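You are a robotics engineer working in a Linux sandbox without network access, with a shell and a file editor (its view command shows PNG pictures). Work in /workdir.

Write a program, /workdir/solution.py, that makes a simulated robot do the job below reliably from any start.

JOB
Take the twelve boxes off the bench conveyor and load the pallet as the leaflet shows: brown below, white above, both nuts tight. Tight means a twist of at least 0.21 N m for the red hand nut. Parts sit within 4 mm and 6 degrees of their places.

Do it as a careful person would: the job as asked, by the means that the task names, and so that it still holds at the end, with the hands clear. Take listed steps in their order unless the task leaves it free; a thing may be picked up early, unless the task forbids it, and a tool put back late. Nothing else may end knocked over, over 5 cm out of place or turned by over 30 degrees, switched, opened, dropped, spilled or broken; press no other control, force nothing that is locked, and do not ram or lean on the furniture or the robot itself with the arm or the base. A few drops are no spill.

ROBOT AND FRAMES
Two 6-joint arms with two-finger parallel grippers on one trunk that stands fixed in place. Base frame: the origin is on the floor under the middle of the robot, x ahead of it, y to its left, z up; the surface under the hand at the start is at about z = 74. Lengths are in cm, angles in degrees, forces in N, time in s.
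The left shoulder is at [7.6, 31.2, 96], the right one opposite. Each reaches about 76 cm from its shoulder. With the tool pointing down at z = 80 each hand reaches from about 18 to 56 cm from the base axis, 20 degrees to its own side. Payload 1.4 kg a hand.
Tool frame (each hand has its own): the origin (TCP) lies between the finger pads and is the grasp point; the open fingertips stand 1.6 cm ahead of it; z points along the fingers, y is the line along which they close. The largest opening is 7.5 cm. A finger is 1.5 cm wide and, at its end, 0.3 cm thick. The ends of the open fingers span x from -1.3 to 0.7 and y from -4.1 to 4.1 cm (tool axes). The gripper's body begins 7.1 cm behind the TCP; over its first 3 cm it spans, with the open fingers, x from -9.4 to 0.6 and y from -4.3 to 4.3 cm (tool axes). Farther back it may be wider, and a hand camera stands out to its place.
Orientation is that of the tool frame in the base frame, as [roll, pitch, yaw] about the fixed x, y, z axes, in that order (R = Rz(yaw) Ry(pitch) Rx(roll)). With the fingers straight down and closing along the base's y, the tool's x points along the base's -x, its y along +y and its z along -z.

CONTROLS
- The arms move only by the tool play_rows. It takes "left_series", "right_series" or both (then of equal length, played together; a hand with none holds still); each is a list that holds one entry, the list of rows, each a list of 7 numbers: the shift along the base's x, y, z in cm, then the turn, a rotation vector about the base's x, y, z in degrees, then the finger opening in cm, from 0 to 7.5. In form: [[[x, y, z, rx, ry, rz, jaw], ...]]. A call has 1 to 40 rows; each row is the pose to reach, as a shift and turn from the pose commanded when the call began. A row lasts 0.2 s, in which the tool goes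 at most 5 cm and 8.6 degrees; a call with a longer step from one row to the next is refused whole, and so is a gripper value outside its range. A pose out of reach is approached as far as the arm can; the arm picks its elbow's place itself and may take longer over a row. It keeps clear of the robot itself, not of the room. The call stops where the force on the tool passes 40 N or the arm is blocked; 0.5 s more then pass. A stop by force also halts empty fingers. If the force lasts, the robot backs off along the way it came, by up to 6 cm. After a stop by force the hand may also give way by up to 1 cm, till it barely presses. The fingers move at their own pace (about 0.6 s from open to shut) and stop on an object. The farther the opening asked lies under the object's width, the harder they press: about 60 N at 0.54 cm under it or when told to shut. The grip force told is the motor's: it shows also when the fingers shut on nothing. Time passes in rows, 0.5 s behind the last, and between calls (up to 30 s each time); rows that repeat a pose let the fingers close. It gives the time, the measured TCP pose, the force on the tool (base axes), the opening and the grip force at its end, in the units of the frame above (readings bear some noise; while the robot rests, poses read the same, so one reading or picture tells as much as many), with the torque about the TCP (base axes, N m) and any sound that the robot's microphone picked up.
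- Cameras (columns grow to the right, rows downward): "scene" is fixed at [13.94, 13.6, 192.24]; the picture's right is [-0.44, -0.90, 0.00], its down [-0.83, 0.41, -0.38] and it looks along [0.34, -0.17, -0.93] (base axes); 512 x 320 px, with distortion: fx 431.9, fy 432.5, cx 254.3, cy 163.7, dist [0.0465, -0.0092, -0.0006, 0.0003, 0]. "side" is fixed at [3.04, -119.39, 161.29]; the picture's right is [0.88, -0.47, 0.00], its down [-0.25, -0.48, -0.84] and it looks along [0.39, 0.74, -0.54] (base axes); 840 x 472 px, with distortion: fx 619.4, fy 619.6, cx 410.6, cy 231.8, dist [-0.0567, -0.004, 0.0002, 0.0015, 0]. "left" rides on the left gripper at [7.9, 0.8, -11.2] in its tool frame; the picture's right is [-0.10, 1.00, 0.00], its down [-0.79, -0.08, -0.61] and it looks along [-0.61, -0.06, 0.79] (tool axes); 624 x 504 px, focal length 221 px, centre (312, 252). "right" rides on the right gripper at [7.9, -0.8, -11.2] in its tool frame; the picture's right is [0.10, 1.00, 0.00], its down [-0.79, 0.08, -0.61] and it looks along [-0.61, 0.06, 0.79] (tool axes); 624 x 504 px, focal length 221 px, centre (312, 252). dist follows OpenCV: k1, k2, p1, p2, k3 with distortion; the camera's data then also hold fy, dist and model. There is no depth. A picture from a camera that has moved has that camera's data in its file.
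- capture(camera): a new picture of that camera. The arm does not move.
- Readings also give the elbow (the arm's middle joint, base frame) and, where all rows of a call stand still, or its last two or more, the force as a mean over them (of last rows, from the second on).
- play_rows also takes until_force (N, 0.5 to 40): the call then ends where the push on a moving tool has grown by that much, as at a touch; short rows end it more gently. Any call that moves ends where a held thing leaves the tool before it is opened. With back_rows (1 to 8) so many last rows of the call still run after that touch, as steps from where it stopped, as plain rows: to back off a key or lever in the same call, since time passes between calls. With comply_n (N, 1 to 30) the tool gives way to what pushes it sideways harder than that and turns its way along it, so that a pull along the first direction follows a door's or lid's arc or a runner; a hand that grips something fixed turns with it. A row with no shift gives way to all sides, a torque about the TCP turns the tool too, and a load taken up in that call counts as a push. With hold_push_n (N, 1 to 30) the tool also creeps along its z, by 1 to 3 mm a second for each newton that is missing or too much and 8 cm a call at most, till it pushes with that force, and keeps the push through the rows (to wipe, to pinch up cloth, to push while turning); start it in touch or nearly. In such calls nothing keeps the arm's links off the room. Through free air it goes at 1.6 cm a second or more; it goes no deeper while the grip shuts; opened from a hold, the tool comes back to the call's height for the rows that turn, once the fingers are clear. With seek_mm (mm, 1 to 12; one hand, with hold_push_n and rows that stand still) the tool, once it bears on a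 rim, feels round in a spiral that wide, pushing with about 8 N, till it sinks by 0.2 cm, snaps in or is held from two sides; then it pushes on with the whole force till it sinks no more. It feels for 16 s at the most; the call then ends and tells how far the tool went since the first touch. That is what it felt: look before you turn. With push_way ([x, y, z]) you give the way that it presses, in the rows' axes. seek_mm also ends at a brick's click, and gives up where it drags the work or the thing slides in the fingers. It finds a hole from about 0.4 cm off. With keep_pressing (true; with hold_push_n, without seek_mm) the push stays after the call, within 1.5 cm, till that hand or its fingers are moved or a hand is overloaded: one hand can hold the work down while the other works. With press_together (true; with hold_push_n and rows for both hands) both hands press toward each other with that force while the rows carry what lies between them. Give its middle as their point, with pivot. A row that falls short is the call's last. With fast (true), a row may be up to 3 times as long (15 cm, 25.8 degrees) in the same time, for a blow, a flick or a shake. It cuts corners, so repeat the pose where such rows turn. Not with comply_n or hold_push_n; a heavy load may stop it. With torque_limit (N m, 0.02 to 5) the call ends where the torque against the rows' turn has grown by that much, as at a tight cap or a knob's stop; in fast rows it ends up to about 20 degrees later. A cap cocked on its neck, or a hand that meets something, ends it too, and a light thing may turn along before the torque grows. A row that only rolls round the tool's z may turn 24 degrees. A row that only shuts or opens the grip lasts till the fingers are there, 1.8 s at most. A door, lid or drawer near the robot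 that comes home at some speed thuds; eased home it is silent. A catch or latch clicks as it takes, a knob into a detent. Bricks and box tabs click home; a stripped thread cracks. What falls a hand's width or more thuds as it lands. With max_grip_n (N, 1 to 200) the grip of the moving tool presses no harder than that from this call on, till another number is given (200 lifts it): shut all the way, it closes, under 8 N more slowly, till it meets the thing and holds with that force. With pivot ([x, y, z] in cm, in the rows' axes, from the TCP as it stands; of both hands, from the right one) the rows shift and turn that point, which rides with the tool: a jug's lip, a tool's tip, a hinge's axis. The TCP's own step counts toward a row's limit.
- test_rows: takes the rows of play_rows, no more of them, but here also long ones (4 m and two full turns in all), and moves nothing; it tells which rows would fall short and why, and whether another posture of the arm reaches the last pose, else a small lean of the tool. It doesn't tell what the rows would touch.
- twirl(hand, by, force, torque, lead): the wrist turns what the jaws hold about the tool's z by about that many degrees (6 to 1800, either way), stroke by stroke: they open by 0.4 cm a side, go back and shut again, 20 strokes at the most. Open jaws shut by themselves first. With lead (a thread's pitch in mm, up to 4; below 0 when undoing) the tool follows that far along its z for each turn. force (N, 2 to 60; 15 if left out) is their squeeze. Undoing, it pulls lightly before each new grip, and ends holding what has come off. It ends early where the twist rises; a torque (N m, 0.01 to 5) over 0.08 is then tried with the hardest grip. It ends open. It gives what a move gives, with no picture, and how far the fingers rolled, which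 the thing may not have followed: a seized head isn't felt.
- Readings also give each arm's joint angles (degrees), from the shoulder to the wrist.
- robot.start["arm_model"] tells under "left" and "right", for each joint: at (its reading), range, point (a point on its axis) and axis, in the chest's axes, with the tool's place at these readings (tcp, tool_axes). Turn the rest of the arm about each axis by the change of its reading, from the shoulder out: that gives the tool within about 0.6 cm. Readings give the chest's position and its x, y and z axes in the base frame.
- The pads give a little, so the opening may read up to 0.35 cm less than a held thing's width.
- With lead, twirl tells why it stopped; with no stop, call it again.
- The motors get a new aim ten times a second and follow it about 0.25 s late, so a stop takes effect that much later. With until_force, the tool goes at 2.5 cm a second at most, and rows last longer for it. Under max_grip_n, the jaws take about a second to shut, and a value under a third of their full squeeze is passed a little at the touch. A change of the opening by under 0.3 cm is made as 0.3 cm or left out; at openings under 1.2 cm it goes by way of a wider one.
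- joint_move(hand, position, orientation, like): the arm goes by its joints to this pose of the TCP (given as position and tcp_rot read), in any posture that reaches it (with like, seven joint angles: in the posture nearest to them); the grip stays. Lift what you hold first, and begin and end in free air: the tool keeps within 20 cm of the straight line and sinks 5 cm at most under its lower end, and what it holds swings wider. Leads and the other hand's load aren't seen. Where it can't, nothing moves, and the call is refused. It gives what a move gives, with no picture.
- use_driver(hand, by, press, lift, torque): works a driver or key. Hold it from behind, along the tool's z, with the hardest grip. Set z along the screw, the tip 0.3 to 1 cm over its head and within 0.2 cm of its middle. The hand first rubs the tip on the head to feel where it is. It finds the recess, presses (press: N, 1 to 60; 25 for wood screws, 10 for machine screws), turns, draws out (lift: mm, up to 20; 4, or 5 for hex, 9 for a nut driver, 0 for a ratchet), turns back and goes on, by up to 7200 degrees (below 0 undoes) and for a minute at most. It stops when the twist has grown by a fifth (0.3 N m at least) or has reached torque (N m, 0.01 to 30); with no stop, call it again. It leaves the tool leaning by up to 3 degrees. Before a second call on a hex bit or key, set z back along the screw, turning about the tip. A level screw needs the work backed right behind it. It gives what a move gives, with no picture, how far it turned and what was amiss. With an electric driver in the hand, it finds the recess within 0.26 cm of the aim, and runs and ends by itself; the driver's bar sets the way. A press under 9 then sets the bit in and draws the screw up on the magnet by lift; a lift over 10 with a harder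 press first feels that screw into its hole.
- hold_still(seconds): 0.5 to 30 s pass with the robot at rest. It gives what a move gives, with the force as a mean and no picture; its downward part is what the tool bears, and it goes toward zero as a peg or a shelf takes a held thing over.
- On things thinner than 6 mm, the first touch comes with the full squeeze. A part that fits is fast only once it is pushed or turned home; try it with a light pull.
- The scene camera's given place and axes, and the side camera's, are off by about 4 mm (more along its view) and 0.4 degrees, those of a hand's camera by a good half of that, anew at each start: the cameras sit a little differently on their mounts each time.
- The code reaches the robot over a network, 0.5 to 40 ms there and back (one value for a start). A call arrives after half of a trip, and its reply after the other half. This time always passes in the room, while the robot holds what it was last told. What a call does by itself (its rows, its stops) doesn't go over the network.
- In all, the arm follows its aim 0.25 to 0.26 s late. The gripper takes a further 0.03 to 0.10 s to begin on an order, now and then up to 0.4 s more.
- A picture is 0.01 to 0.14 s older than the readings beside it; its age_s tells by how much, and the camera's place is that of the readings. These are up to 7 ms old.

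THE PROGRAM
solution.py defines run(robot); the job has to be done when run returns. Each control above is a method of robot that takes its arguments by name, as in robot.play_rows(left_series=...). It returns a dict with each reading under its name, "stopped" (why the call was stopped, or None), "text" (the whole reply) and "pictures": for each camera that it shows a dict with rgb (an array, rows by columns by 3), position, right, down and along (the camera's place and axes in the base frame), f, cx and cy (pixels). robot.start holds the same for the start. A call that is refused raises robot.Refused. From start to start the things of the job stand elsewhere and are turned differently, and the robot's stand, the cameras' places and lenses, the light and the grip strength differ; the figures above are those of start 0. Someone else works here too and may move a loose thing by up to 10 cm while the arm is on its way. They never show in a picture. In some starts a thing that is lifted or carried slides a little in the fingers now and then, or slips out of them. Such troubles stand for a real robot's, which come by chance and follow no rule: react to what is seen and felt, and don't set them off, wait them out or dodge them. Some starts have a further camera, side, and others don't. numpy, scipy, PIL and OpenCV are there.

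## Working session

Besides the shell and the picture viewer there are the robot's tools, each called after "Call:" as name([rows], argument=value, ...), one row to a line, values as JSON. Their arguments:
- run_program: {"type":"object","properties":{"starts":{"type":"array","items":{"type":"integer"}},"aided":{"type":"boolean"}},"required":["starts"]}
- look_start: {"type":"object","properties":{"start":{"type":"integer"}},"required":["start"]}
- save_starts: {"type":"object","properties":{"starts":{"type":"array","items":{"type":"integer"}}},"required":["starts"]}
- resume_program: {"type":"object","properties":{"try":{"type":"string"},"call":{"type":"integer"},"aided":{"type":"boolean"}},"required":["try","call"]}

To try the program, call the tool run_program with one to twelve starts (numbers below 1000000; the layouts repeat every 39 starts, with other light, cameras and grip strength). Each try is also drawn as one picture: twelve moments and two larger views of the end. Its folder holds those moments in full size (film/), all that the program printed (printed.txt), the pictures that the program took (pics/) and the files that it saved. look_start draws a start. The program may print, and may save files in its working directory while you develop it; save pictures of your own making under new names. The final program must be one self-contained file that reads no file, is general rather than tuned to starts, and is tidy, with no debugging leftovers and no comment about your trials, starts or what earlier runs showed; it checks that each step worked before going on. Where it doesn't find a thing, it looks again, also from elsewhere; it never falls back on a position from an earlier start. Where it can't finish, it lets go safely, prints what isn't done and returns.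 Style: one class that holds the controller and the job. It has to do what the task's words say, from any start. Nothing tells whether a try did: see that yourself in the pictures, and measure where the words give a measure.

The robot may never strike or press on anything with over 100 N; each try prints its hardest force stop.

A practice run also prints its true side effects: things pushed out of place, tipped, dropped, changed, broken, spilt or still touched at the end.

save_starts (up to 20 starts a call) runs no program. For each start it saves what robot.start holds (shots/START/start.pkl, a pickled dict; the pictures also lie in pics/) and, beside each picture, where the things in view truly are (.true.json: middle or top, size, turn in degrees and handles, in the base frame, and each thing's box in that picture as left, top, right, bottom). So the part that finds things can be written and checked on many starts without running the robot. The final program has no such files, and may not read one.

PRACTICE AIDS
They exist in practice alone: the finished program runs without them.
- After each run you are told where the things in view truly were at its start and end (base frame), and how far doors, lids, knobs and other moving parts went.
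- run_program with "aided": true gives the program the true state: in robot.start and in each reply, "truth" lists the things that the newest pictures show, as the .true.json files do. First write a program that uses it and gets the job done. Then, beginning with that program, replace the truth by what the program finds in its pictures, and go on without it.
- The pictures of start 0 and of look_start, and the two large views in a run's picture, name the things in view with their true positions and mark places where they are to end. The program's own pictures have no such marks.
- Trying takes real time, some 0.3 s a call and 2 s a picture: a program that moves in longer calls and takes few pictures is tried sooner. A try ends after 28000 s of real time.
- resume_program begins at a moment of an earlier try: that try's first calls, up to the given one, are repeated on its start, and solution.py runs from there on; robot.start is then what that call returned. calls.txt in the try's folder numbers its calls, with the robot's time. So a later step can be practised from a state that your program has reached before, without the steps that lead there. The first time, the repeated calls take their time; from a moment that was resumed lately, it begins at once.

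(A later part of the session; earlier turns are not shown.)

Call:
run_program(starts=[3,16,38,51,17,7,29,2,26,14], aided=true)

```text
start 3: the program ran to its end; ended at 1596 s after 905 calls; force stops 0; side effects: none; picture: runs/026_start3/film.png
truly, at the start (base frame, cm): transit pallet middle [56.0, -7.8, 81.8], turned 112.0 degrees; brown coupon box middle [37.3, 27.9, 81.7], turned -90.0 degrees; white coupon box middle [43.7, 28.0, 81.7], turned -89.0 degrees; white coupon box middle [50.1, 28.1, 81.7], turned -89.0 degrees; brown coupon box middle [56.5, 28.2, 81.7], turned -91.0 degrees; white coupon box middle [61.8, 28.8, 81.7], turned -88.0 degrees; brown coupon box middle [69.9, 28.2, 81.7], turned -84.0 degrees; white coupon box middle [37.4, 15.6, 81.7], turned -91.0 degrees; brown coupon box middle [43.7, 16.2, 81.7], turned -89.0 degrees; brown coupon box middle [49.2, 16.6, 81.7], turned -89.0 degrees; white coupon box middle [57.6, 15.9, 81.7], turned -91.0 degrees; brown coupon box middle [62.9, 16.2, 81.7], turned -90.0 degrees; white coupon box middle [69.3, 16.3, 81.7], turned -95.0 degrees; layer plate middle [43.4, -42.9, 75.8], turned -92.0 degrees; corner post middle [39.0, 2.3, 80.2], turned -90.0 degrees; corner post middle [39.0, -2.9, 80.2], turned -90.0 degrees
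truly, at the end (base frame, cm): transit pallet middle [55.6, -7.5, 81.8], turned 98.0 degrees; brown coupon box middle [60.4, -0.5, 78.9], turned -82.0 degrees; white coupon box middle [49.4, -2.3, 84.7], turned -82.0 degrees; brown coupon box middle [56.5, -13.7, 78.9], turned -82.0 degrees; white coupon box middle [62.1, -12.7, 84.7], turned 98.0 degrees; brown coupon box middle [51.1, -14.4, 78.9], turned -82.0 degrees; white coupon box middle [54.9, -1.5, 84.7], turned -82.0 degrees; brown coupon box middle [62.1, -12.8, 78.9], turned 98.0 degrees; brown coupon box middle [54.8, -1.3, 78.9], turned -82.0 degrees; white coupon box middle [60.4, -0.8, 84.7], turned 99.0 degrees; brown coupon box middle [49.2, -2.2, 78.9], turned -82.0 degrees; white coupon box middle [51.1, -14.4, 84.7], turned -82.0 degrees; layer plate middle [55.7, -7.5, 83.4], turned -82.0 degrees; corner post middle [60.3, 6.2, 81.8], turned -82.0 degrees; corner post middle [47.2, 4.4, 81.9], turned -172.0 degrees; corner post middle [50.9, -21.2, 81.9], turned -172.0 degrees
109s Trouble: the left camera does not see what it should
133s Trouble: brown box 5 cannot be placed as it is held
710s Trouble: white box 2 cannot be placed as it is held
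1361s nut 2 holds a twist of 0.43 N m
1567s nut 1 holds a twist of 0.55 N m
wall 2484 cpu 242 MB 198

start 16: the program ran to its end; ended at 1198 s after 742 calls; force stops 0; side effects: none; picture: runs/026_start16/film.png
truly, at the start (base frame, cm): transit pallet middle [56.4, -20.2, 81.8], turned -84.0 degrees; brown coupon box middle [32.3, 18.0, 81.7], turned -88.0 degrees; white coupon box middle [38.2, 19.9, 81.9], turned 91.0 degrees; white coupon box middle [44.9, 18.4, 81.7], turned -94.0 degrees; brown coupon box middle [51.5, 18.2, 81.7], turned -91.0 degrees; white coupon box middle [57.1, 18.0, 81.7], turned -92.0 degrees; brown coupon box middle [64.3, 17.8, 81.7], turned -91.0 degrees; white coupon box middle [32.3, 6.0, 81.7], turned -89.0 degrees; brown coupon box middle [39.3, 5.4, 81.7], turned -90.0 degrees; brown coupon box middle [45.0, 6.0, 81.7], turned -92.0 degrees; white coupon box middle [52.5, 5.4, 81.7], turned -92.0 degrees; brown coupon box middle [57.9, 5.2, 81.7], turned -90.0 degrees; white coupon box middle [64.3, 6.2, 81.7], turned -91.0 degrees; layer plate middle [36.7, -48.3, 75.8], turned -88.0 degrees; corner post middle [34.0, -7.7, 80.2], turned -90.0 degrees; corner post middle [34.0, -12.9, 80.2], turned -90.0 degrees
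truly, at the end (base frame, cm): transit pallet middle [55.8, -19.5, 81.8], turned -85.0 degrees; brown coupon box middle [55.2, -13.4, 78.9], turned -84.0 degrees; white coupon box middle [62.0, -25.1, 84.7], turned 95.0 degrees; white coupon box middle [55.4, -13.4, 84.7], turned -85.0 degrees; brown coupon box middle [56.3, -25.7, 78.9], turned -85.0 degrees; white coupon box middle [49.9, -13.7, 84.7], turned -85.0 degrees; brown coupon box middle [50.9, -26.1, 78.9], turned 95.0 degrees; white coupon box middle [61.0, -12.9, 84.7], turned -85.0 degrees; brown coupon box middle [60.7, -13.0, 78.9], turned -85.0 degrees; brown coupon box middle [61.9, -25.2, 78.9], turned -85.0 degrees; white coupon box middle [56.5, -25.5, 84.7], turned -85.0 degrees; brown coupon box middle [49.8, -13.9, 78.9], turned -85.0 degrees; white coupon box middle [50.8, -26.0, 84.7], turned -84.0 degrees; layer plate middle [55.9, -19.4, 83.4], turned -85.0 degrees; corner post middle [61.2, -6.0, 81.9], turned -175.0 degrees; corner post middle [63.5, -31.7, 81.9], turned 95.0 degrees
954s nut 1 holds a twist of 0.52 N m
1164s nut 2 holds a twist of 0.59 N m
1180s Trouble: the right arm was stopped: stopped in row 1 (right hand): the arm was blocked (hand on something outside); the commanded pose is now the measured one
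wall 2001 cpu 137 MB 238

start 38: the program ran to its end; ended at 890 s after 501 calls; force stops 0; side effects: none; picture: runs/026_start38/film.png
truly, at the start (base frame, cm): transit pallet middle [58.7, -17.5, 81.8], turned -83.0 degrees; brown coupon box middle [37.3, 17.9, 81.7], turned -90.0 degrees; white coupon box middle [43.2, 18.3, 81.7], turned -86.0 degrees; white coupon box middle [49.7, 18.1, 81.7], turned -98.0 degrees; brown coupon box middle [56.5, 18.4, 81.7], turned -92.0 degrees; white coupon box middle [62.9, 18.1, 81.7], turned -89.0 degrees; brown coupon box middle [68.6, 17.9, 81.7], turned -88.0 degrees; white coupon box middle [37.3, 6.1, 81.7], turned -89.0 degrees; brown coupon box middle [43.6, 5.7, 81.7], turned -91.0 degrees; brown coupon box middle [50.1, 6.0, 81.7], turned -92.0 degrees; white coupon box middle [57.3, 5.6, 81.7], turned -90.0 degrees; brown coupon box middle [62.9, 6.2, 81.7], turned -90.0 degrees; white coupon box middle [69.1, 5.7, 81.7], turned -82.0 degrees; layer plate middle [42.4, -58.0, 75.8], turned 86.0 degrees; corner post middle [39.0, -7.7, 80.2], turned -90.0 degrees; corner post middle [39.0, -12.9, 80.2], turned -90.0 degrees
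truly, at the end (base frame, cm): transit pallet middle [51.4, -18.6, 81.8], turned -94.0 degrees; brown coupon box middle [51.9, -12.6, 78.9], turned -94.0 degrees; white coupon box middle [51.9, -12.4, 84.7], turned -93.0 degrees; white coupon box middle [45.5, -24.2, 84.7], turned -95.0 degrees; brown coupon box middle [51.1, -24.9, 78.9], turned 86.0 degrees; white coupon box middle [57.5, -12.8, 84.7], turned 86.0 degrees; brown coupon box middle [45.5, -24.5, 78.9], turned 87.0 degrees; white coupon box middle [56.8, -24.9, 84.7], turned -94.0 degrees; brown coupon box middle [57.3, -12.8, 78.9], turned -94.0 degrees; brown coupon box middle [56.6, -25.2, 78.9], turned -94.0 degrees; white coupon box middle [51.2, -24.6, 84.7], turned -94.0 degrees; brown coupon box middle [46.3, -12.2, 78.9], turned -93.0 degrees; white coupon box middle [46.3, -12.0, 84.7], turned -94.0 degrees; layer plate middle [51.5, -18.5, 83.4], turned 86.0 degrees; corner post middle [45.6, -5.3, 81.9], turned -93.0 degrees; corner post middle [58.8, -6.1, 81.9], turned -94.0 degrees
867s Trouble: no arm can bring post 4 to its place
877s Trouble: no arm can bring post 4 to its place
878s Trouble: no arm can bring post 4 to its place
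880s Trouble: no arm can bring post 4 to its place
882s Trouble: no arm can bring post 4 to its place
884s Trouble: no arm can bring post 4 to its place
886s Trouble: no arm can bring post 4 to its place
888s Trouble: no arm can bring post 4 to its place
888s Not done: set the corner posts; lay the lid on; put the nuts on; tighten the first nut; tighten the second nut; put the pallet back; clear the hands
wall 1251 cpu 190 MB 292

start 51: the program ran to its end; ended at 1526 s after 878 calls; force stops 0; side effects: none; picture: runs/026_start51/film.png
truly, at the start (base frame, cm): transit pallet middle [54.1, -8.1, 81.8], turned -85.0 degrees; brown coupon box middle [32.0, 28.1, 81.7], turned -88.0 degrees; white coupon box middle [38.2, 28.8, 81.7], turned -87.0 degrees; white coupon box middle [44.2, 28.2, 81.7], turned -97.0 degrees; brown coupon box middle [51.5, 28.2, 81.7], turned -91.0 degrees; white coupon box middle [58.8, 28.1, 81.7], turned -93.0 degrees; brown coupon box middle [64.3, 27.8, 81.7], turned -91.0 degrees; white coupon box middle [32.3, 16.0, 81.7], turned -89.0 degrees; brown coupon box middle [38.2, 15.7, 81.7], turned -86.0 degrees; brown coupon box middle [44.8, 15.1, 81.7], turned -90.0 degrees; white coupon box middle [50.9, 15.4, 81.7], turned -93.0 degrees; brown coupon box middle [57.9, 16.2, 81.7], turned -90.0 degrees; white coupon box middle [64.6, 15.4, 81.7], turned -94.0 degrees; layer plate middle [36.4, -43.6, 75.8], turned -86.0 degrees; corner post middle [34.0, 2.3, 80.2], turned -90.0 degrees; corner post middle [34.0, -2.9, 80.2], turned -90.0 degrees
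truly, at the end (base frame, cm): transit pallet middle [54.1, -8.3, 81.8], turned -85.0 degrees; brown coupon box middle [48.0, -2.8, 78.9], turned -85.0 degrees; white coupon box middle [54.9, -14.6, 84.7], turned 95.0 degrees; white coupon box middle [48.2, -2.9, 84.7], turned 95.0 degrees; brown coupon box middle [53.5, -2.3, 78.9], turned -85.0 degrees; white coupon box middle [59.2, -1.8, 84.7], turned -84.0 degrees; brown coupon box middle [49.1, -14.9, 78.9], turned -86.0 degrees; white coupon box middle [60.3, -13.9, 84.7], turned -84.0 degrees; brown coupon box middle [60.3, -14.0, 78.9], turned -85.0 degrees; brown coupon box middle [54.7, -14.4, 78.9], turned -85.0 degrees; white coupon box middle [53.7, -2.3, 84.7], turned -85.0 degrees; brown coupon box middle [59.2, -1.7, 78.9], turned -84.0 degrees; white coupon box middle [49.3, -15.1, 84.7], turned -85.0 degrees; layer plate middle [54.2, -8.4, 83.4], turned -85.0 degrees; corner post middle [59.5, 5.1, 81.8], turned -85.0 degrees; corner post middle [46.3, 4.0, 81.9], turned -85.0 degrees
474s Trouble: white box 3 does not go in
710s Trouble: white box 4 is not where it was
1026s Trouble: something is in the way of the right fingers
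1288s nut 2 holds a twist of 0.42 N m
1495s nut 1 holds a twist of 0.43 N m
wall 2375 cpu 194 MB 236

start 17: the program ran to its end; ended at 1623 s after 911 calls; force stops 0; side effects: none; picture: runs/026_start17/film.png
truly, at the start (base frame, cm): transit pallet middle [54.8, -9.0, 81.8], turned -92.0 degrees; brown coupon box middle [32.4, 28.8, 81.7], turned -89.0 degrees; white coupon box middle [39.0, 28.4, 81.7], turned -85.0 degrees; white coupon box middle [45.5, 28.5, 81.7], turned -91.0 degrees; brown coupon box middle [51.3, 27.8, 81.7], turned -84.0 degrees; white coupon box middle [57.9, 28.1, 81.7], turned -89.0 degrees; brown coupon box middle [64.7, 28.7, 81.7], turned -95.0 degrees; white coupon box middle [32.4, 15.7, 81.7], turned -83.0 degrees; brown coupon box middle [38.7, 16.2, 81.7], turned -89.0 degrees; brown coupon box middle [45.5, 16.0, 81.7], turned -87.0 degrees; white coupon box middle [51.2, 15.8, 81.7], turned -91.0 degrees; brown coupon box middle [58.2, 15.6, 81.7], turned -98.0 degrees; white coupon box middle [65.1, 16.3, 81.7], turned -87.0 degrees; layer plate middle [35.7, -44.8, 75.8], turned -96.0 degrees; corner post middle [34.0, 2.3, 80.2], turned -90.0 degrees; corner post middle [34.0, -2.9, 80.2], turned -90.0 degrees
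truly, at the end (base frame, cm): transit pallet middle [54.2, -8.8, 81.8], turned -92.0 degrees; brown coupon box middle [60.1, -2.8, 78.9], turned -92.0 degrees; white coupon box middle [60.1, -2.9, 84.7], turned -92.0 degrees; white coupon box middle [48.7, -2.3, 84.7], turned -92.0 degrees; brown coupon box middle [54.0, -14.9, 78.9], turned -92.0 degrees; white coupon box middle [54.0, -14.8, 84.7], turned 87.0 degrees; brown coupon box middle [48.6, -14.8, 78.9], turned 88.0 degrees; white coupon box middle [59.6, -15.2, 84.7], turned -92.0 degrees; brown coupon box middle [59.6, -15.3, 78.9], turned -93.0 degrees; brown coupon box middle [54.3, -2.8, 78.9], turned -92.0 degrees; white coupon box middle [54.3, -2.6, 84.7], turned -92.0 degrees; brown coupon box middle [48.9, -2.6, 78.9], turned -92.0 degrees; white coupon box middle [48.3, -14.8, 84.7], turned -93.0 degrees; layer plate middle [54.2, -8.7, 83.4], turned -92.0 degrees; corner post middle [61.3, 3.8, 81.8], turned -92.0 degrees; corner post middle [48.2, 4.3, 81.9], turned -92.0 degrees
275s Trouble: the left arm was stopped: stopped in row 6 (left hand): the held thing left the tool; the commanded pose is now the measured one
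310s Trouble: the left arm was stopped: stopped in row 5 (left hand): the held thing left the tool; the commanded pose is now the measured one
839s Trouble: post 3 is not where it was
898s Trouble: post 4 is not where it was
950s Trouble: the right camera does not see what it should
966s Trouble: the right camera does not see what it should
1337s nut 1 holds a twist of 0.56 N m
1590s nut 2 holds a twist of 0.56 N m
wall 2588 cpu 282 MB 222

start 7: the program ran to its end; ended at 1361 s after 806 calls; force stops 0; side effects: none; picture: runs/026_start7/film.png
truly, at the start (base frame, cm): transit pallet middle [58.2, -15.0, 81.8], turned -102.0 degrees; brown coupon box middle [37.3, 22.9, 81.7], turned -90.0 degrees; white coupon box middle [43.3, 23.0, 81.7], turned -90.0 degrees; white coupon box middle [50.0, 23.0, 81.7], turned -88.0 degrees; brown coupon box middle [56.5, 23.2, 81.7], turned -91.0 degrees; white coupon box middle [62.7, 23.8, 81.7], turned -90.0 degrees; brown coupon box middle [68.3, 23.3, 81.7], turned -92.0 degrees; white coupon box middle [37.9, 11.3, 81.7], turned -94.0 degrees; brown coupon box middle [43.7, 11.2, 81.7], turned -89.0 degrees; brown coupon box middle [50.1, 11.2, 81.7], turned -91.0 degrees; white coupon box middle [56.4, 10.2, 81.7], turned -88.0 degrees; brown coupon box middle [62.7, 11.7, 81.7], turned -93.0 degrees; white coupon box middle [69.1, 11.7, 81.7], turned -91.0 degrees; layer plate middle [42.3, -47.2, 75.8], turned -89.0 degrees; corner post middle [39.0, -2.7, 80.2], turned -90.0 degrees; corner post middle [39.0, -7.9, 80.2], turned -90.0 degrees
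truly, at the end (base frame, cm): transit pallet middle [57.6, -15.2, 81.8], turned -97.0 degrees; brown coupon box middle [58.5, -9.2, 78.9], turned -98.0 degrees; white coupon box middle [63.9, -10.1, 84.7], turned -97.0 degrees; white coupon box middle [56.8, -21.5, 84.7], turned -98.0 degrees; brown coupon box middle [56.8, -21.4, 78.9], turned 83.0 degrees; white coupon box middle [58.3, -9.3, 84.7], turned -97.0 degrees; brown coupon box middle [51.4, -20.6, 78.9], turned 83.0 degrees; white coupon box middle [62.1, -22.1, 84.7], turned -97.0 degrees; brown coupon box middle [63.9, -9.9, 78.9], turned -98.0 degrees; brown coupon box middle [62.4, -22.2, 78.9], turned -98.0 degrees; white coupon box middle [52.8, -8.5, 84.7], turned -97.0 degrees; brown coupon box middle [52.8, -8.4, 78.9], turned -98.0 degrees; white coupon box middle [51.2, -20.7, 84.7], turned -97.0 degrees; layer plate middle [57.4, -15.3, 83.4], turned -97.0 degrees; corner post middle [52.7, -1.6, 81.9], turned -97.0 degrees; corner post middle [65.8, -3.3, 81.8], turned -97.0 degrees
473s Trouble: white box 1 does not go in
477s Trouble: there is no room to put white box 1 down
1076s nut 1 holds a twist of 0.59 N m
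1330s nut 2 holds a twist of 0.44 N m
wall 2154 cpu 150 MB 217

start 29: the program ran to its end; ended at 1343 s after 754 calls; force stops 0; side effects: none; picture: runs/026_start29/film.png
truly, at the start (base frame, cm): transit pallet middle [51.7, -15.6, 81.8], turned -91.0 degrees; brown coupon box middle [32.3, 22.9, 81.7], turned -90.0 degrees; white coupon box middle [38.2, 23.4, 81.7], turned -88.0 degrees; white coupon box middle [45.1, 23.1, 81.7], turned -89.0 degrees; brown coupon box middle [52.4, 22.8, 81.7], turned -89.0 degrees; white coupon box middle [58.6, 23.5, 81.7], turned -89.0 degrees; brown coupon box middle [64.4, 23.7, 81.7], turned -96.0 degrees; white coupon box middle [32.3, 11.0, 81.7], turned -89.0 degrees; brown coupon box middle [38.4, 11.6, 81.7], turned -93.0 degrees; brown coupon box middle [45.1, 11.2, 81.7], turned -91.0 degrees; white coupon box middle [52.0, 11.0, 81.7], turned -89.0 degrees; brown coupon box middle [58.4, 11.0, 81.7], turned -93.0 degrees; white coupon box middle [64.4, 11.4, 81.7], turned -89.0 degrees; layer plate middle [36.8, -44.3, 75.8], turned -84.0 degrees; corner post middle [34.0, -2.7, 80.2], turned -90.0 degrees; corner post middle [34.0, -7.9, 80.2], turned -90.0 degrees
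truly, at the end (base frame, cm): transit pallet middle [49.7, -16.1, 81.8], turned -94.0 degrees; brown coupon box middle [49.4, -22.2, 78.9], turned -94.0 degrees; white coupon box middle [55.0, -22.6, 84.7], turned -94.0 degrees; white coupon box middle [43.8, -22.0, 84.7], turned -93.0 degrees; brown coupon box middle [50.2, -10.0, 78.9], turned -93.0 degrees; white coupon box middle [49.4, -22.2, 84.7], turned 87.0 degrees; brown coupon box middle [43.7, -22.1, 78.9], turned -94.0 degrees; white coupon box middle [55.8, -10.5, 84.7], turned -94.0 degrees; brown coupon box middle [55.5, -10.3, 78.9], turned -94.0 degrees; brown coupon box middle [55.0, -22.8, 78.9], turned -94.0 degrees; white coupon box middle [50.2, -10.0, 84.7], turned -94.0 degrees; brown coupon box middle [44.6, -9.7, 78.9], turned -94.0 degrees; white coupon box middle [44.4, -9.7, 84.7], turned -94.0 degrees; layer plate middle [49.7, -16.1, 83.4], turned -94.0 degrees; corner post middle [57.1, -3.7, 81.8], turned 176.0 degrees; corner post middle [43.9, -2.9, 81.8], turned -94.0 degrees
446s Trouble: white box 2 is not where it was
625s Trouble: the left camera does not see what it should
1108s nut 1 holds a twist of 0.45 N m
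1335s nut 2 holds a twist of 0.48 N m
wall 2096 cpu 197 MB 265

start 2: the program ran to its end; ended at 447 s after 217 calls; force stops 0; side effects: none; picture: runs/026_start2/film.png
truly, at the start (base frame, cm): transit pallet middle [59.5, -15.4, 81.8], turned -91.0 degrees; brown coupon box middle [37.3, 22.9, 81.7], turned -90.0 degrees; white coupon box middle [44.1, 23.0, 81.7], turned -82.0 degrees; white coupon box middle [50.4, 22.7, 81.7], turned -90.0 degrees; brown coupon box middle [56.4, 22.7, 81.7], turned -89.0 degrees; white coupon box middle [62.9, 23.1, 81.7], turned -89.0 degrees; brown coupon box middle [69.3, 22.8, 81.7], turned -91.0 degrees; white coupon box middle [37.9, 10.6, 81.7], turned -93.0 degrees; brown coupon box middle [44.7, 10.4, 81.7], turned -89.0 degrees; brown coupon box middle [50.1, 11.2, 81.7], turned -91.0 degrees; white coupon box middle [56.5, 11.0, 81.7], turned -90.0 degrees; brown coupon box middle [62.4, 10.8, 81.7], turned -91.0 degrees; white coupon box middle [69.6, 10.5, 81.7], turned -98.0 degrees; layer plate middle [41.4, -46.3, 75.8], turned -92.0 degrees; corner post middle [39.0, -2.7, 80.2], turned -90.0 degrees; corner post middle [39.0, -7.9, 80.2], turned -90.0 degrees
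truly, at the end (base frame, cm): transit pallet middle [50.8, -15.6, 81.8], turned -94.0 degrees; brown coupon box middle [51.3, -9.6, 78.9], turned -94.0 degrees; white coupon box middle [44.1, 23.0, 81.7], turned -82.0 degrees; white coupon box middle [50.4, 22.7, 81.7], turned -90.0 degrees; brown coupon box middle [50.4, -21.6, 78.9], turned 86.0 degrees; white coupon box middle [66.2, 22.7, 81.7], turned -89.0 degrees; brown coupon box middle [69.8, 22.8, 81.7], turned -89.0 degrees; white coupon box middle [37.9, 10.6, 81.7], turned -93.0 degrees; brown coupon box middle [56.7, -9.8, 78.9], turned -94.0 degrees; brown coupon box middle [56.1, -22.2, 78.9], turned -94.0 degrees; white coupon box middle [56.5, 11.0, 81.7], turned -90.0 degrees; brown coupon box middle [45.7, -9.3, 78.9], turned -94.0 degrees; white coupon box middle [69.6, 10.5, 81.7], turned -98.0 degrees; layer plate middle [41.4, -46.3, 75.8], turned -92.0 degrees; corner post middle [39.0, -2.7, 80.2], turned -90.0 degrees; corner post middle [39.0, -7.9, 80.2], turned -90.0 degrees
190s Trouble: the right arm was stopped: stopped in row 5 (right hand): the held thing left the tool; the commanded pose is now the measured one
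378s Trouble: brown box 5 is not where it was
403s Trouble: brown box 5 is not where it was
424s Trouble: no arm can bring brown box 5 to its place
437s Trouble: no arm can bring brown box 5 to its place
440s Trouble: no arm can bring brown box 5 to its place
442s Trouble: no arm can bring brown box 5 to its place
445s Trouble: no arm can bring brown box 5 to its place
445s Not done: load the brown boxes; lay the plate on; load the white boxes; set the corner posts; lay the lid on; put the nuts on; tighten the first nut; tighten the second nut; put the pallet back; clear the hands
wall 584 cpu 103 MB 224

start 26: the program ran to its end; ended at 1484 s after 868 calls; force stops 0; side effects: none; picture: runs/026_start26/film.png
truly, at the start (base frame, cm): transit pallet middle [61.5, -5.9, 81.8], turned -89.0 degrees; brown coupon box middle [38.0, 33.0, 81.7], turned -86.0 degrees; white coupon box middle [43.7, 33.0, 81.7], turned -89.0 degrees; white coupon box middle [50.1, 33.1, 81.7], turned -89.0 degrees; brown coupon box middle [56.5, 33.2, 81.7], turned -91.0 degrees; white coupon box middle [62.9, 33.1, 81.7], turned -89.0 degrees; brown coupon box middle [69.4, 33.1, 81.7], turned -89.0 degrees; white coupon box middle [37.3, 21.1, 81.7], turned -89.0 degrees; brown coupon box middle [44.1, 21.1, 81.7], turned -84.0 degrees; brown coupon box middle [50.0, 20.4, 81.7], turned -89.0 degrees; white coupon box middle [56.4, 21.1, 81.7], turned -102.0 degrees; brown coupon box middle [63.6, 21.0, 81.7], turned -88.0 degrees; white coupon box middle [69.3, 21.2, 81.7], turned -91.0 degrees; layer plate middle [41.6, -42.9, 75.8], turned -97.0 degrees; corner post middle [39.0, 7.3, 80.2], turned -90.0 degrees; corner post middle [39.0, 2.1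, 80.2], turned -90.0 degrees
truly, at the end (base frame, cm): transit pallet middle [61.5, -5.5, 81.8], turned -80.0 degrees; brown coupon box middle [65.9, 1.3, 78.9], turned -80.0 degrees; white coupon box middle [66.0, 1.3, 84.7], turned -80.0 degrees; white coupon box middle [60.7, 0.3, 84.7], turned 100.0 degrees; brown coupon box middle [62.4, -11.5, 78.9], turned 100.0 degrees; white coupon box middle [62.7, -11.6, 84.7], turned 101.0 degrees; brown coupon box middle [57.2, -12.5, 78.9], turned 100.0 degrees; white coupon box middle [68.2, -10.5, 84.7], turned -80.0 degrees; brown coupon box middle [60.5, 0.4, 78.9], turned -80.0 degrees; brown coupon box middle [68.1, -10.5, 78.9], turned -80.0 degrees; white coupon box middle [55.1, -0.5, 84.7], turned 100.0 degrees; brown coupon box middle [55.0, -0.4, 78.9], turned -80.0 degrees; white coupon box middle [57.2, -12.6, 84.7], turned -80.0 degrees; layer plate middle [61.6, -5.6, 83.4], turned -80.0 degrees; corner post middle [65.9, 8.3, 81.8], turned -80.0 degrees; corner post middle [52.8, 6.1, 81.9], turned -170.0 degrees
384s Trouble: the left arm was stopped: stopped in row 5 (left hand): the held thing left the tool; the commanded pose is now the measured one
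1207s nut 1 holds a twist of 0.42 N m
1412s nut 2 holds a twist of 0.54 N m
1436s Trouble: the left arm was stopped: stopped in row 2 (left hand): the arm was blocked (hand on something outside); the commanded pose is now the measured one
wall 2341 cpu 185 MB 219

start 14: the program ran to its end; ended at 1481 s after 840 calls; force stops 0; side effects: none; picture: runs/026_start14/film.png
truly, at the start (base frame, cm): transit pallet middle [56.7, -9.7, 81.8], turned -91.0 degrees; brown coupon box middle [38.0, 28.0, 81.7], turned -89.0 degrees; white coupon box middle [43.7, 28.0, 81.7], turned -89.0 degrees; white coupon box middle [50.4, 29.4, 81.9], turned -86.0 degrees; brown coupon box middle [56.5, 28.2, 81.7], turned -91.0 degrees; white coupon box middle [62.9, 28.1, 81.7], turned -89.0 degrees; brown coupon box middle [69.1, 28.1, 81.7], turned -87.0 degrees; white coupon box middle [37.7, 16.3, 81.7], turned -86.0 degrees; brown coupon box middle [43.7, 16.2, 81.7], turned -89.0 degrees; brown coupon box middle [49.3, 15.5, 81.7], turned -91.0 degrees; white coupon box middle [57.1, 15.9, 81.7], turned -93.0 degrees; brown coupon box middle [63.1, 15.9, 81.7], turned -84.0 degrees; white coupon box middle [68.9, 15.6, 81.7], turned -90.0 degrees; layer plate middle [42.5, -39.8, 75.8], turned -89.0 degrees; corner post middle [39.0, 2.3, 80.2], turned -90.0 degrees; corner post middle [39.0, -2.9, 80.2], turned -90.0 degrees
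truly, at the end (base frame, cm): transit pallet middle [56.7, -9.8, 81.8], turned -89.0 degrees; white coupon box middle [56.7, -15.9, 84.7], turned -88.0 degrees; white coupon box middle [56.6, -3.8, 84.7], turned -89.0 degrees; brown coupon box middle [56.9, -16.0, 78.9], turned 91.0 degrees; white coupon box middle [62.2, -3.7, 84.7], turned 91.0 degrees; brown coupon box middle [51.3, -15.9, 78.9], turned 91.0 degrees; white coupon box middle [62.4, -16.0, 84.7], turned -89.0 degrees; brown coupon box middle [62.4, -15.9, 78.9], turned -89.0 degrees; brown coupon box middle [56.4, -3.6, 78.9], turned -89.0 degrees; white coupon box middle [50.9, -3.7, 84.7], turned -89.0 degrees; brown coupon box middle [50.9, -3.9, 78.9], turned -89.0 degrees; white coupon box middle [51.2, -15.9, 84.7], turned -89.0 degrees; layer plate middle [56.6, -9.8, 83.4], turned -89.0 degrees; corner post middle [63.1, 3.2, 81.8], turned 1.0 degrees; corner post middle [49.8, 3.0, 81.9], turned -89.0 degrees; corner post middle [50.3, -22.8, 81.9], turned 91.0 degrees
58s Trouble: nut 1 is not where it was
662s Trouble: white box 3 is not where it was
1198s nut 1 holds a twist of 0.53 N m
1450s nut 2 holds a twist of 0.46 N m
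wall 2326 cpu 171 MB 236
```

```bash
cd /workdir/w; ./lg 026_start38 3000 160 | grep -v 'look {' | tail -42 | head -34; echo; ./lg 026_start2 3000 160 | tail -48 | head -42
```

```text
782 #439 REFIT post 4 .43 [.65 .14 -.36 .07 -1.32 10.23]
782 #439 sits False [.84 .17 -.39 .28 -1.14 9.48]
782 #439 MOVE right post 4 [58.19 -31.52] -> pallet [12.94 6.61] cost 16.69 grip [-.22 . 11.17] [.28 . -.96] pitch 7.0 open 4.25
790 #441 round post 4 2 [.24 .23 .22] 0 [-.02 -.01 1. 58.19 -31.52 75.75]
790 #441 round post 4 3 [.36 .36 .36] 0 [-.02 -.01 1. 58.19 -31.52 75.75]
790 #441 round post 4 3 [.73 .71 .71] .37 [-.25 .65 .72 61.64 -43.68 74.27]
790 #441 REFIT post 4 .37 [3.45 -12.16 -1.48 -40.05 -17.13 -8.38]
790 #441 MOVE right post 3 [39.13 -17.9] -> pallet [12.94 6.61] cost 12.55 grip [-.22 . 11.17] [.28 . -.96] pitch .0 open 3.8
800 #444 at grip [.04 -. .09 -.04 -.08 .]
801 #445 closed 1.52 29.2
802 #447 lifted 1.52 in hand [.06 .04 -.15 -.32 -.37 .13] trim [.08 .02 -.35 .11 .08 .05]
802 #447 place 9.14 [. . . . . 90.] 2.12
810 #449 REGRIP post 3 .46 [2.37 .05 -1.55 .12 9.21 .06]
810 #449 hover [-1.37 -.05 4.3 .46 6.89 -.48] slid [2.37 .05 -1.55 .12 9.2 .06]
817 #454 settled [-.13 -.04 2.07 .09 .18 .01]
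818 #455 down [.18 -.03 .82 .06 -.28 .01]
819 #456 home [.53 .01 -.46 .03 -1.05 .]
822 #460 sits True [.21 -.05 -.14 .04 -.36 .1]
822 #460 MOVE left post 1 [39.04 -7.48] -> pallet [-12.94 -6.61] cost 3.9 grip [. .42 10.28] [. -.53 -.85] pitch .0 open 3.8
836 #465 at grip [.04 .14 .06 .15 -.11 .05]
837 #466 closed 1.52 36.3
839 #468 lifted 1.52 in hand [-.1 .05 -.17 .08 -1.28 .04] trim [-.02 -.04 .1 -.22 -.1 -.21]
839 #468 place 2.67 [. . . . . 90.] 3.72
844 #470 hover [-.04 .13 3.15 -.93 .13 .29] slid [.01 .02 -.05 -.26 -.84 .04]
850 #473 settled [-.01 .02 1.98 .01 -. .07]
851 #474 down [.05 .03 .69 .21 .16 .05]
852 #475 home [.1 .03 .24 -.33 -.33 .27]
855 #479 sits True [.04 .12 .14 -.38 -.04 -.9]
855 #479 MOVE right post 4 [61.65 -43.67] -> pallet [12.94 -6.61] cost 3.19 grip [.42 . 10.28] [-.53 . -.85] pitch .0 open 3.8
867 #483 round post 4 2 [.24 .22 .2] 0 [-.24 .65 .72 61.66 -43.67 74.27]
867 #483 round post 4 4 [.33 .32 .32] 0 [-.24 .65 .72 61.66 -43.67 74.27]
867 #483 round post 4 3 [.63 .61 .6] .59 [-.41 .18 .89 63.99 -33.72 74.49]
867 #483 REFIT post 4 .59 [2.33 9.95 .22 30.09 -8.92 5.01]
867 #483 PRINT Trouble: no arm can bring post 4 to its place

354 #179 look {'b3': [140, .63], 'pallet': [949, .55]} bad []
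354 #179 hover [-.31 -.08 2.15 -.14 1.62 -.22] slid [-.01 -.11 -. 1.53 -.21 -.35]
357 #182 settled [-.1 -.06 1.21 .05 .06 -.26]
358 #183 down [.23 -.14 -.02 -.37 -.29 .1]
361 #187 look {'b3': [159, .68]} bad []
361 #187 sits True [.04 -.21 -.07 -.62 .28 -.61]
361 #187 MOVE left w4 [62.69 23.21] -> None [38.94 35.95] cost 9.15 grip [-.22 . 4.47] [.28 . -.96] pitch 14.0 open 6.7
367 #189 look {'w4': [214, .47]} bad []
367 #189 round w4 5 [.68 .63 .62] .49 [. .01 1. 62.67 23.08 79.21]
367 #189 round w4 7 [.78 .64 .62] .38 [1. . -.01 54.34 25.32 80.95]
367 #189 round w4 8 [.68 .68 .67] .4 [-.02 -.99 .12 60.22 30.66 82.67]
367 #189 REFIT w4 .4 [-2.46 7.47 3.42 60.24 71.47 -80.76]
367 #189 MOVE left b5 [69.17 22.99] -> None [44.36 10.87] cost 37.78 grip [-.98 . 4.47] [-.28 . -.96] pitch 26.0 open 7.48
378 #191 look {'b5': [276, .27]} bad ['b5']
378 #191 round b5 2 [.63 .45 .36] 0 [-. -.01 1. 69.15 23. 79.28]
378 #191 round b5 2 [.63 .47 .38] 0 [-. -.01 1. 69.15 23. 79.28]
378 #191 round b5 8 [.64 .58 .57] 0 [-. -.01 1. 69.15 23. 79.28]
378 #191 REFIT b5 .27 [. . . . . .]
378 #191 PRINT Trouble: b5 is not where it was
390 #196 round b5 4 [.53 .51 .47] .44 [-.02 -. 1. 70.37 22.81 79.28]
390 #196 round b5 7 [.78 .77 .76] .41 [-.02 . 1. 69.94 22.73 79.27]
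390 #196 round b5 6 [.83 .82 .79] .6 [-.36 -.05 .93 71.28 22.92 80.27]
390 #196 search scene camera b5 .6 [-.36 -.05 .93 71.28 22.92 80.27]
390 #196 round w4 8 [.57 .56 .54] .47 [1. -. .01 64.6 23.62 81.07]
390 #196 round w4 6 [.73 .73 .72] .52 [1. .02 .01 64.63 23.69 81.07]
390 #196 round w4 3 [.78 .78 .78] .55 [1. .02 .04 64.66 23.66 81.06]
390 #196 search scene camera w4 .55 [1. .02 .04 64.66 23.66 81.06]
403 #198 look {'b5': [138, .17]} bad ['b5', 'w4']
403 #198 round b5 5 [.39 .38 .37] 0 [-.32 -.02 .95 71.08 22.78 80.16]
403 #198 round b5 9 [.48 .47 .47] 0 [-.32 -.02 .95 71.08 22.78 80.16]
403 #198 round b5 8 [.68 .68 .66] 0 [-.32 -.02 .95 71.08 22.78 80.16]
403 #198 REFIT b5 .17 [. . . . . .]
403 #198 PRINT Trouble: b5 is not where it was
416 #203 round b5 4 [.46 .46 .46] .48 [-.01 -. 1. 70.45 22.94 79.28]
416 #203 round b5 7 [.76 .76 .76] .5 [-.01 . 1. 70.01 22.93 79.28]
416 #203 round b5 8 [.77 .77 .76] .63 [-.02 .01 1. 69.88 22.97 79.21]
416 #203 search scene camera b5 .63 [-.02 .01 1. 69.88 22.97 79.21]
424 #205 look {'b5': [136, .36]} bad []
424 #205 round b5 4 [.62 .6 .54] .36 [.01 -. 1. 69.58 23. 79.32]
424 #205 round b5 8 [.63 .62 .62] .36 [.01 -. 1. 69.56 23.01 79.33]
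424 #205 round b5 9 [.7 .68 .68] .37 [.01 -. 1. 69.52 23.03 79.36]
424 #205 REFIT b5 .37 [-.08 .04 .06 .1 .25 .04]
```

```bash
cd /workdir/w; ./lg 026_start38 3000 160 | grep -E '#(42[0-9]|43[0-9]) '; cat rq.py | head -12; python rq.py 026_start38:439 026_start38:441 026_start38:483 026_start2:189 026_start2:191 026_start2:205 >/dev/null
```

```text
757 #423 look {'post 2': [67, .68]} bad ['plate', 'w1']
757 #423 sits True [.25 .02 -.05 -.28 -.79 -1.06]
757 #423 MOVE right post 4 [39.15 -23.13] -> pallet [12.94 6.61] cost 13.64 grip [-.22 . 11.17] [.28 . -.96] pitch .0 open 3.8
760 #425 look {'post 4': [50, .67]} bad []
762 #426 at grip [.15 .07 .02 -.02 -.21 -.06]
763 #427 closed 1.52 29.7
765 #429 lifted 1.52 in hand [.07 -.06 -.13 .32 -.37 -.2] trim [-.14 -.53 .23 -.11 .1 -.13]
765 #429 place 9.51 [. . . . . 90.] 2.12
772 #431 look {'post 4': [44, .54], 'pallet': [249, .5]} bad ['plate']
772 #431 hover [.31 -.17 3.12 .01 1.12 .09] slid [-.06 . .28 .1 1.41 .03]
776 #433 settled [-.14 -.07 2.15 .04 .3 -.04]
778 #434 down [.04 .03 .82 .01 -.17 -.06]
778 #435 home [.05 -.02 -.15 .08 -.55 -.15]
782 #439 look {'post 4': [58, .37]} bad ['plate']
782 #439 round post 4 3 [.76 .72 .72] .37 [-. -.01 1. 57.47 -31.63 76.21]
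782 #439 round post 4 4 [.75 .74 .71] .36 [-. -.01 1. 57.47 -31.65 76.2]
782 #439 round post 4 4 [.75 .73 .72] .43 [-.02 -.01 1. 58.19 -31.52 75.75]
782 #439 REFIT post 4 .43 [.65 .14 -.36 .07 -1.32 10.23]
782 #439 sits False [.84 .17 -.39 .28 -1.14 9.48]
782 #439 MOVE right post 4 [58.19 -31.52] -> pallet [12.94 6.61] cost 16.69 grip [-.22 . 11.17] [.28 . -.96] pitch 7.0 open 4.25
# rq.py RUN:n ... replay pictures of several runs
from dev import *
S.say=lambda *a:0
ims=[];lab=[]
for a in sys.argv[1:]:
    d,n=a.split(':');e=[e for e in shots(d) if e['n']==int(n)][0]
    L=restore(e);v=L.snap(e['cam']);r=L.track(v);print(a,e['cam'],fits(v)[:230]);ims.append(overlay(v,1));lab.append(a)
sheet(ims,3 if len(ims)>4 else 2,labels=lab)
```

View /workdir/w/a.png

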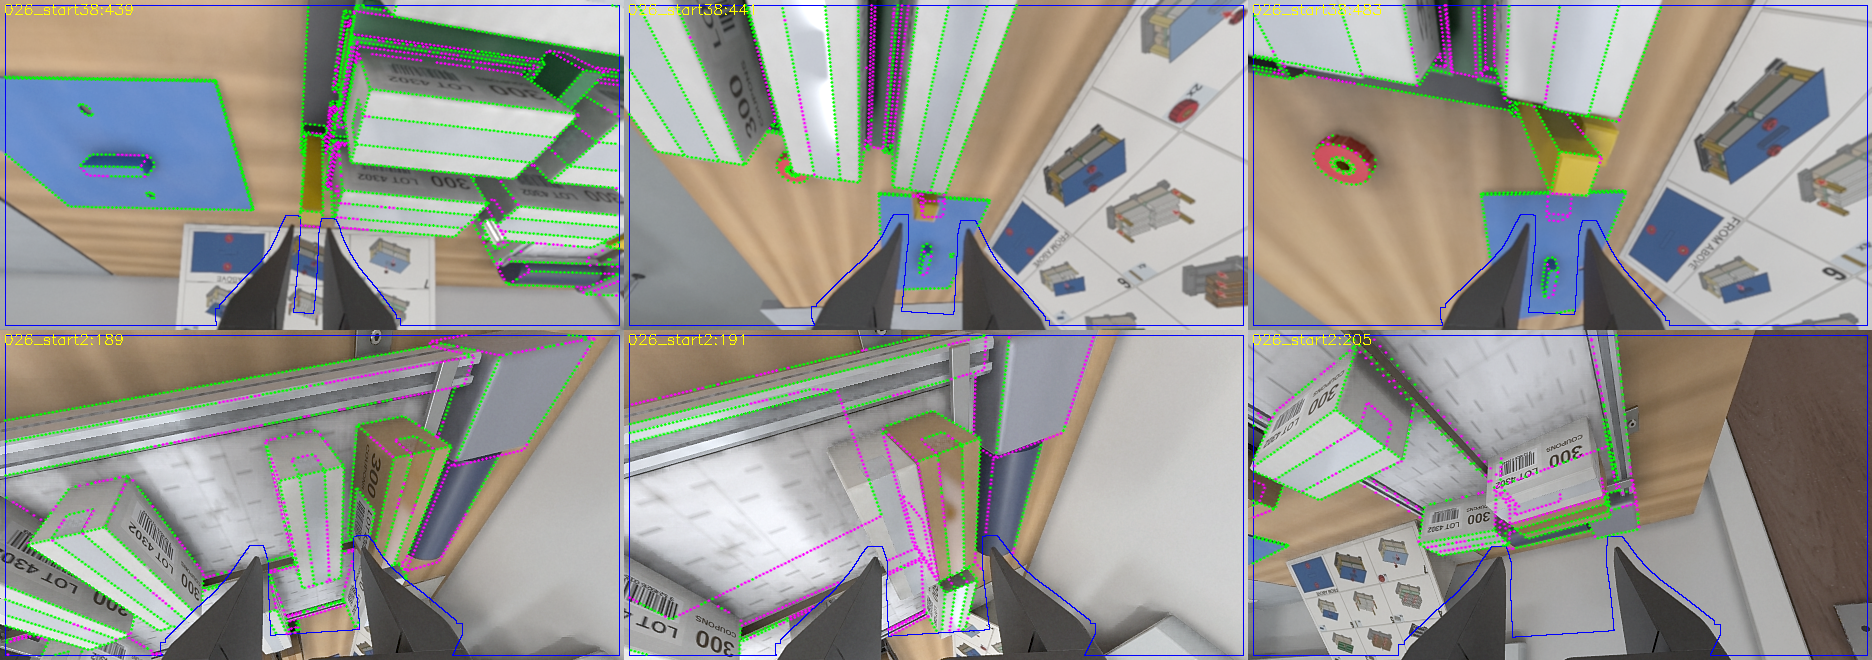

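```bash
cd /workdir/w; for s in 3 51 17 7 29 14; do echo == $s; ./lg 026_start$s 5000 135 | grep -v 'round\|ROBOT\|RSS' | grep -B3 'Trouble' | grep -v '^--\|closed\|place \|lifted'; done
```

```text
== 3
109 #67 REALIGN 0 .34 True
109 #67 REALIGN .3 .38 False
109 #67 REALIGN .6 .37 False
109 #67 PRINT Trouble: the left camera does not see what it should
131 #74 at grip [.03 -.05 -.03 -.17 -.01 -.14]
133 #77 PRINT Trouble: b5 cannot be placed as it is held
710 #394 REGRIP w2 .41 [1.32 .01 -.79 .69 17.64 -1.3]
710 #394 PRINT Trouble: w2 cannot be placed as it is held
== 51
468 #256 settled [.17 .73 1.12 .36 -.14 .37]
469 #257 down [.04 .33 .6 -.51 -.27 -.13]
473 #258 wiggled [.05 .17 .57 -.87 -.58 -.2]
474 #259 PRINT Trouble: w3 does not go in
710 #386 look {'w4': [81, .15], 'pallet': [103, .51]} bad ['w4']
710 #386 PRINT Trouble: w4 is not where it was
1022 #559 REALIGN .6 .67 True
1022 #559 look {'pallet': [0, .58]} bad []
1025 #560 at grip [-.13 -.02 1.01 .34 -.89 .06]
1026 #561 PRINT Trouble: something is in the way of the right fingers
== 17
275 #141 PRINT Trouble: the left arm was stopped: stopped in row 6 (left hand): the held thing left the tool; the commanded pose is now
310 #160 PRINT Trouble: the left arm was stopped: stopped in row 5 (left hand): the held thing left the tool; the commanded pose is now
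839 #464 look {'post 3': [53, .05], 'pallet': [481, .41]} bad ['plate', 'post 4', 'post 3', 'b3']
839 #464 PRINT Trouble: post 3 is not where it was
898 #496 REALIGN .6 .39 True
898 #496 look {'post 4': [159, .0]} bad ['post 4']
898 #496 REFIT post 4 .0 [. . . . . .]
898 #496 PRINT Trouble: post 4 is not where it was
950 #513 REALIGN 0 .31 True
950 #513 REALIGN .3 .33 False
950 #513 REALIGN .6 .32 False
950 #513 PRINT Trouble: the right camera does not see what it should
966 #520 REALIGN 0 .3 True
966 #520 REALIGN .3 .3 False
966 #520 REALIGN .6 .3 False
966 #520 PRINT Trouble: the right camera does not see what it should
== 7
467 #270 settled [.28 .5 1.07 -.39 -1.16 -.2]
469 #271 down [.15 .29 .51 -.86 -.46 .06]
472 #272 wiggled [.05 -.1 .57 -1.48 -.37 -.35]
473 #273 PRINT Trouble: w1 does not go in
477 #276 PRINT Trouble: there is no room to put w1 down
== 29
430 #248 MOVE right w2 [44.51 23.05] -> plate [-6.17 .] cost 11.44 grip [4.09 . 4.24] [-.74 . -.67] pitch .0 open 5.8
446 #252 look {'w2': [110, .3]} bad ['w2']
446 #252 REFIT w2 .3 [. . . . . .]
446 #252 PRINT Trouble: w2 is not where it was
625 #322 REALIGN 0 .34 True
625 #322 REALIGN .3 .27 False
625 #322 REALIGN .6 .29 False
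625 #322 PRINT Trouble: the left camera does not see what it should
== 14
58 #21 REALIGN .6 .57 True
58 #21 look {'nut 1': [55, .0]} bad ['nut 1']
58 #21 REFIT nut 1 .0 [. . . . . .]
58 #21 PRINT Trouble: nut 1 is not where it was
662 #365 look {'w3': [74, .19], 'pallet': [82, .45]} bad ['plate', 'w3']
662 #365 PRINT Trouble: w3 is not where it was
```

```bash
cd /workdir/w; python rq.py 026_start3:67 026_start3:394 026_start51:386 026_start51:559 026_start17:464 026_start17:496 026_start17:513 026_start29:252 026_start29:322 026_start14:21 026_start14:365 026_start7:268 >/dev/null;  ./lg 026_start51 5000 120 | grep -E '#(21[0-9]|2[2-3][0-9]) '|head -20
```

```text
392 #210 look {'plate': [2660, .65], 'pallet': [341, .5]} bad []
392 #210 hover [-.44 -.01 8.8 .33 1.28 .31] slid [.01 . .01 .01 .05 .01]
393 #211 settled [.05 -.11 8.61 -.37 -.07 -.31]
394 #212 down [.13 .05 7.17 .12 -.23 -.17]
397 #213 home [.31 .1 5.75 .99 -3.14 .15]
400 #217 look {'plate': [1756, .44]} bad []
400 #217 round plate 5 [.79 .79 .78] .55 [.01 .01 1. 50.07 -9.34 81.84]
400 #217 round plate 5 [.79 .79 .79] .61 [.01 .01 1. 50.08 -9.35 81.82]
400 #217 REFIT plate .61 [.06 -.14 -.05 .34 -.25 .28]
400 #217 sits True [.04 -.05 .09 .06 .31 .08]
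404 #219 look {'plate': [1656, .61]} bad []
404 #219 DONE lay the plate on
404 #219 MOVE left w3 [51.03 14.99] -> plate [-6.17 5.61] cost 7.02 grip [.66 . 4.15] [-.83 . -.56] pitch .0 open 5.8
418 #223 look {'w3': [138, .63]} bad ['post 2']
420 #224 at grip [.21 .02 .08 .09 -.07 .07]
422 #225 closed 3.58 28.8
423 #227 lifted 3.58 in hand [.02 -. -.21 -.02 -1.12 .03] trim [-.03 -.19 -.28 .04 -.06 .14]
423 #227 place .84 [. . . . . 180.] 5.78
426 #229 REALIGN 0 .39 True
426 #229 REALIGN .3 .4 FalseTraceback (most recent call last):
  File "/workdir/w/rq.py", line 6, in <module>
    d,n=a.split(':');e=[e for e in shots(d) if e['n']==int(n)][0]
                       ~~~~~~~~~~~~~~~~~~~~~~~~~~~~~~~~~~~~~~~^^^
IndexError: list index out of range
```

View /workdir/w/a.png

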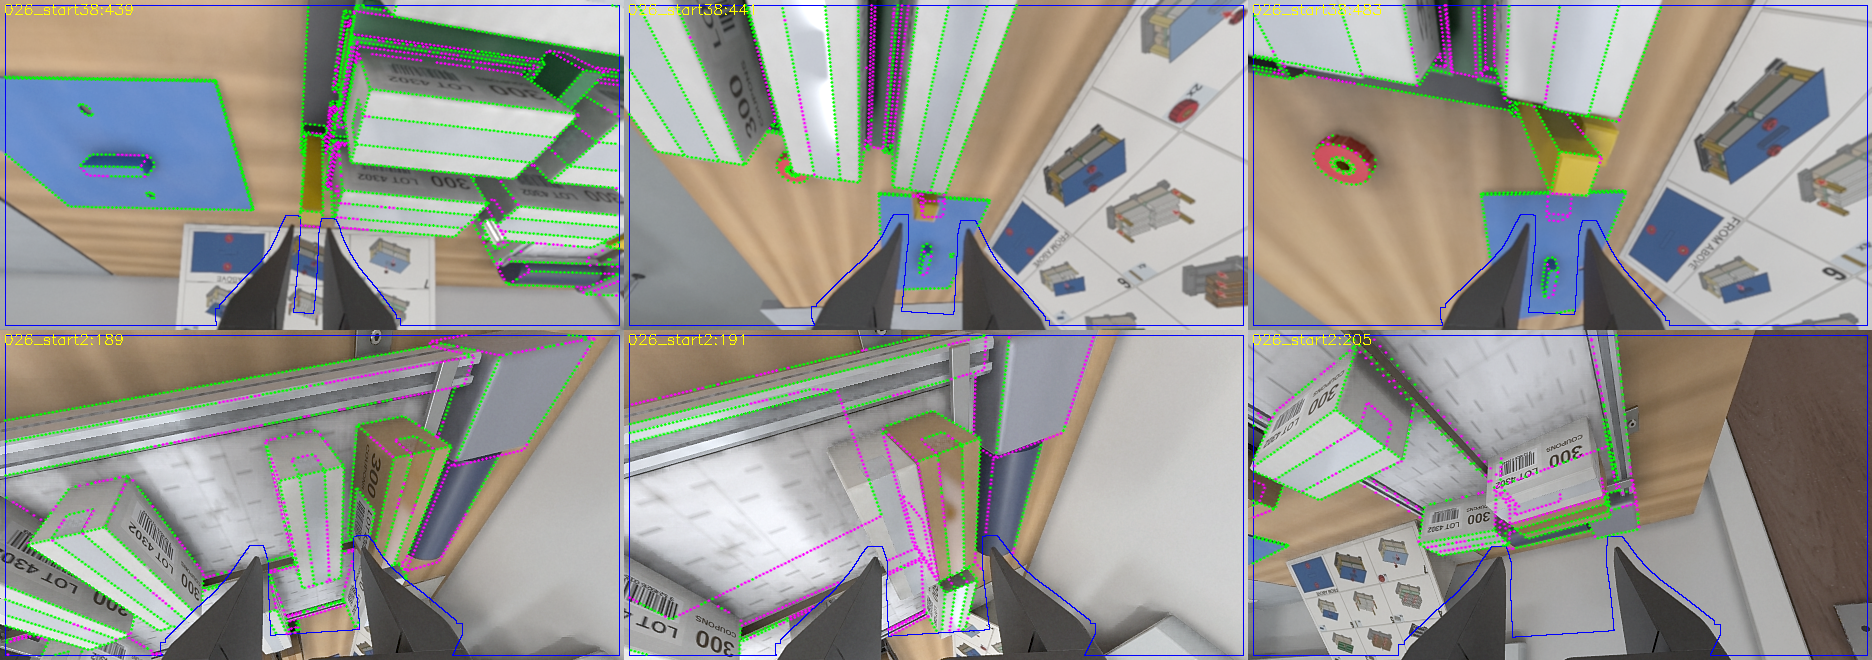

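```bash
cd /workdir/w; sed -i "s/if e\['n'\]==int(n)\]\[0\]/if e['n']<=int(n)][-1]/" rq.py; python rq.py 026_start3:67 026_start3:394 026_start51:386 026_start51:559 026_start17:464 026_start17:496 026_start17:513 026_start29:252 026_start29:322 026_start51:229 026_start14:365 026_start7:268 >/dev/null && echo ok
```

```text
ok
```

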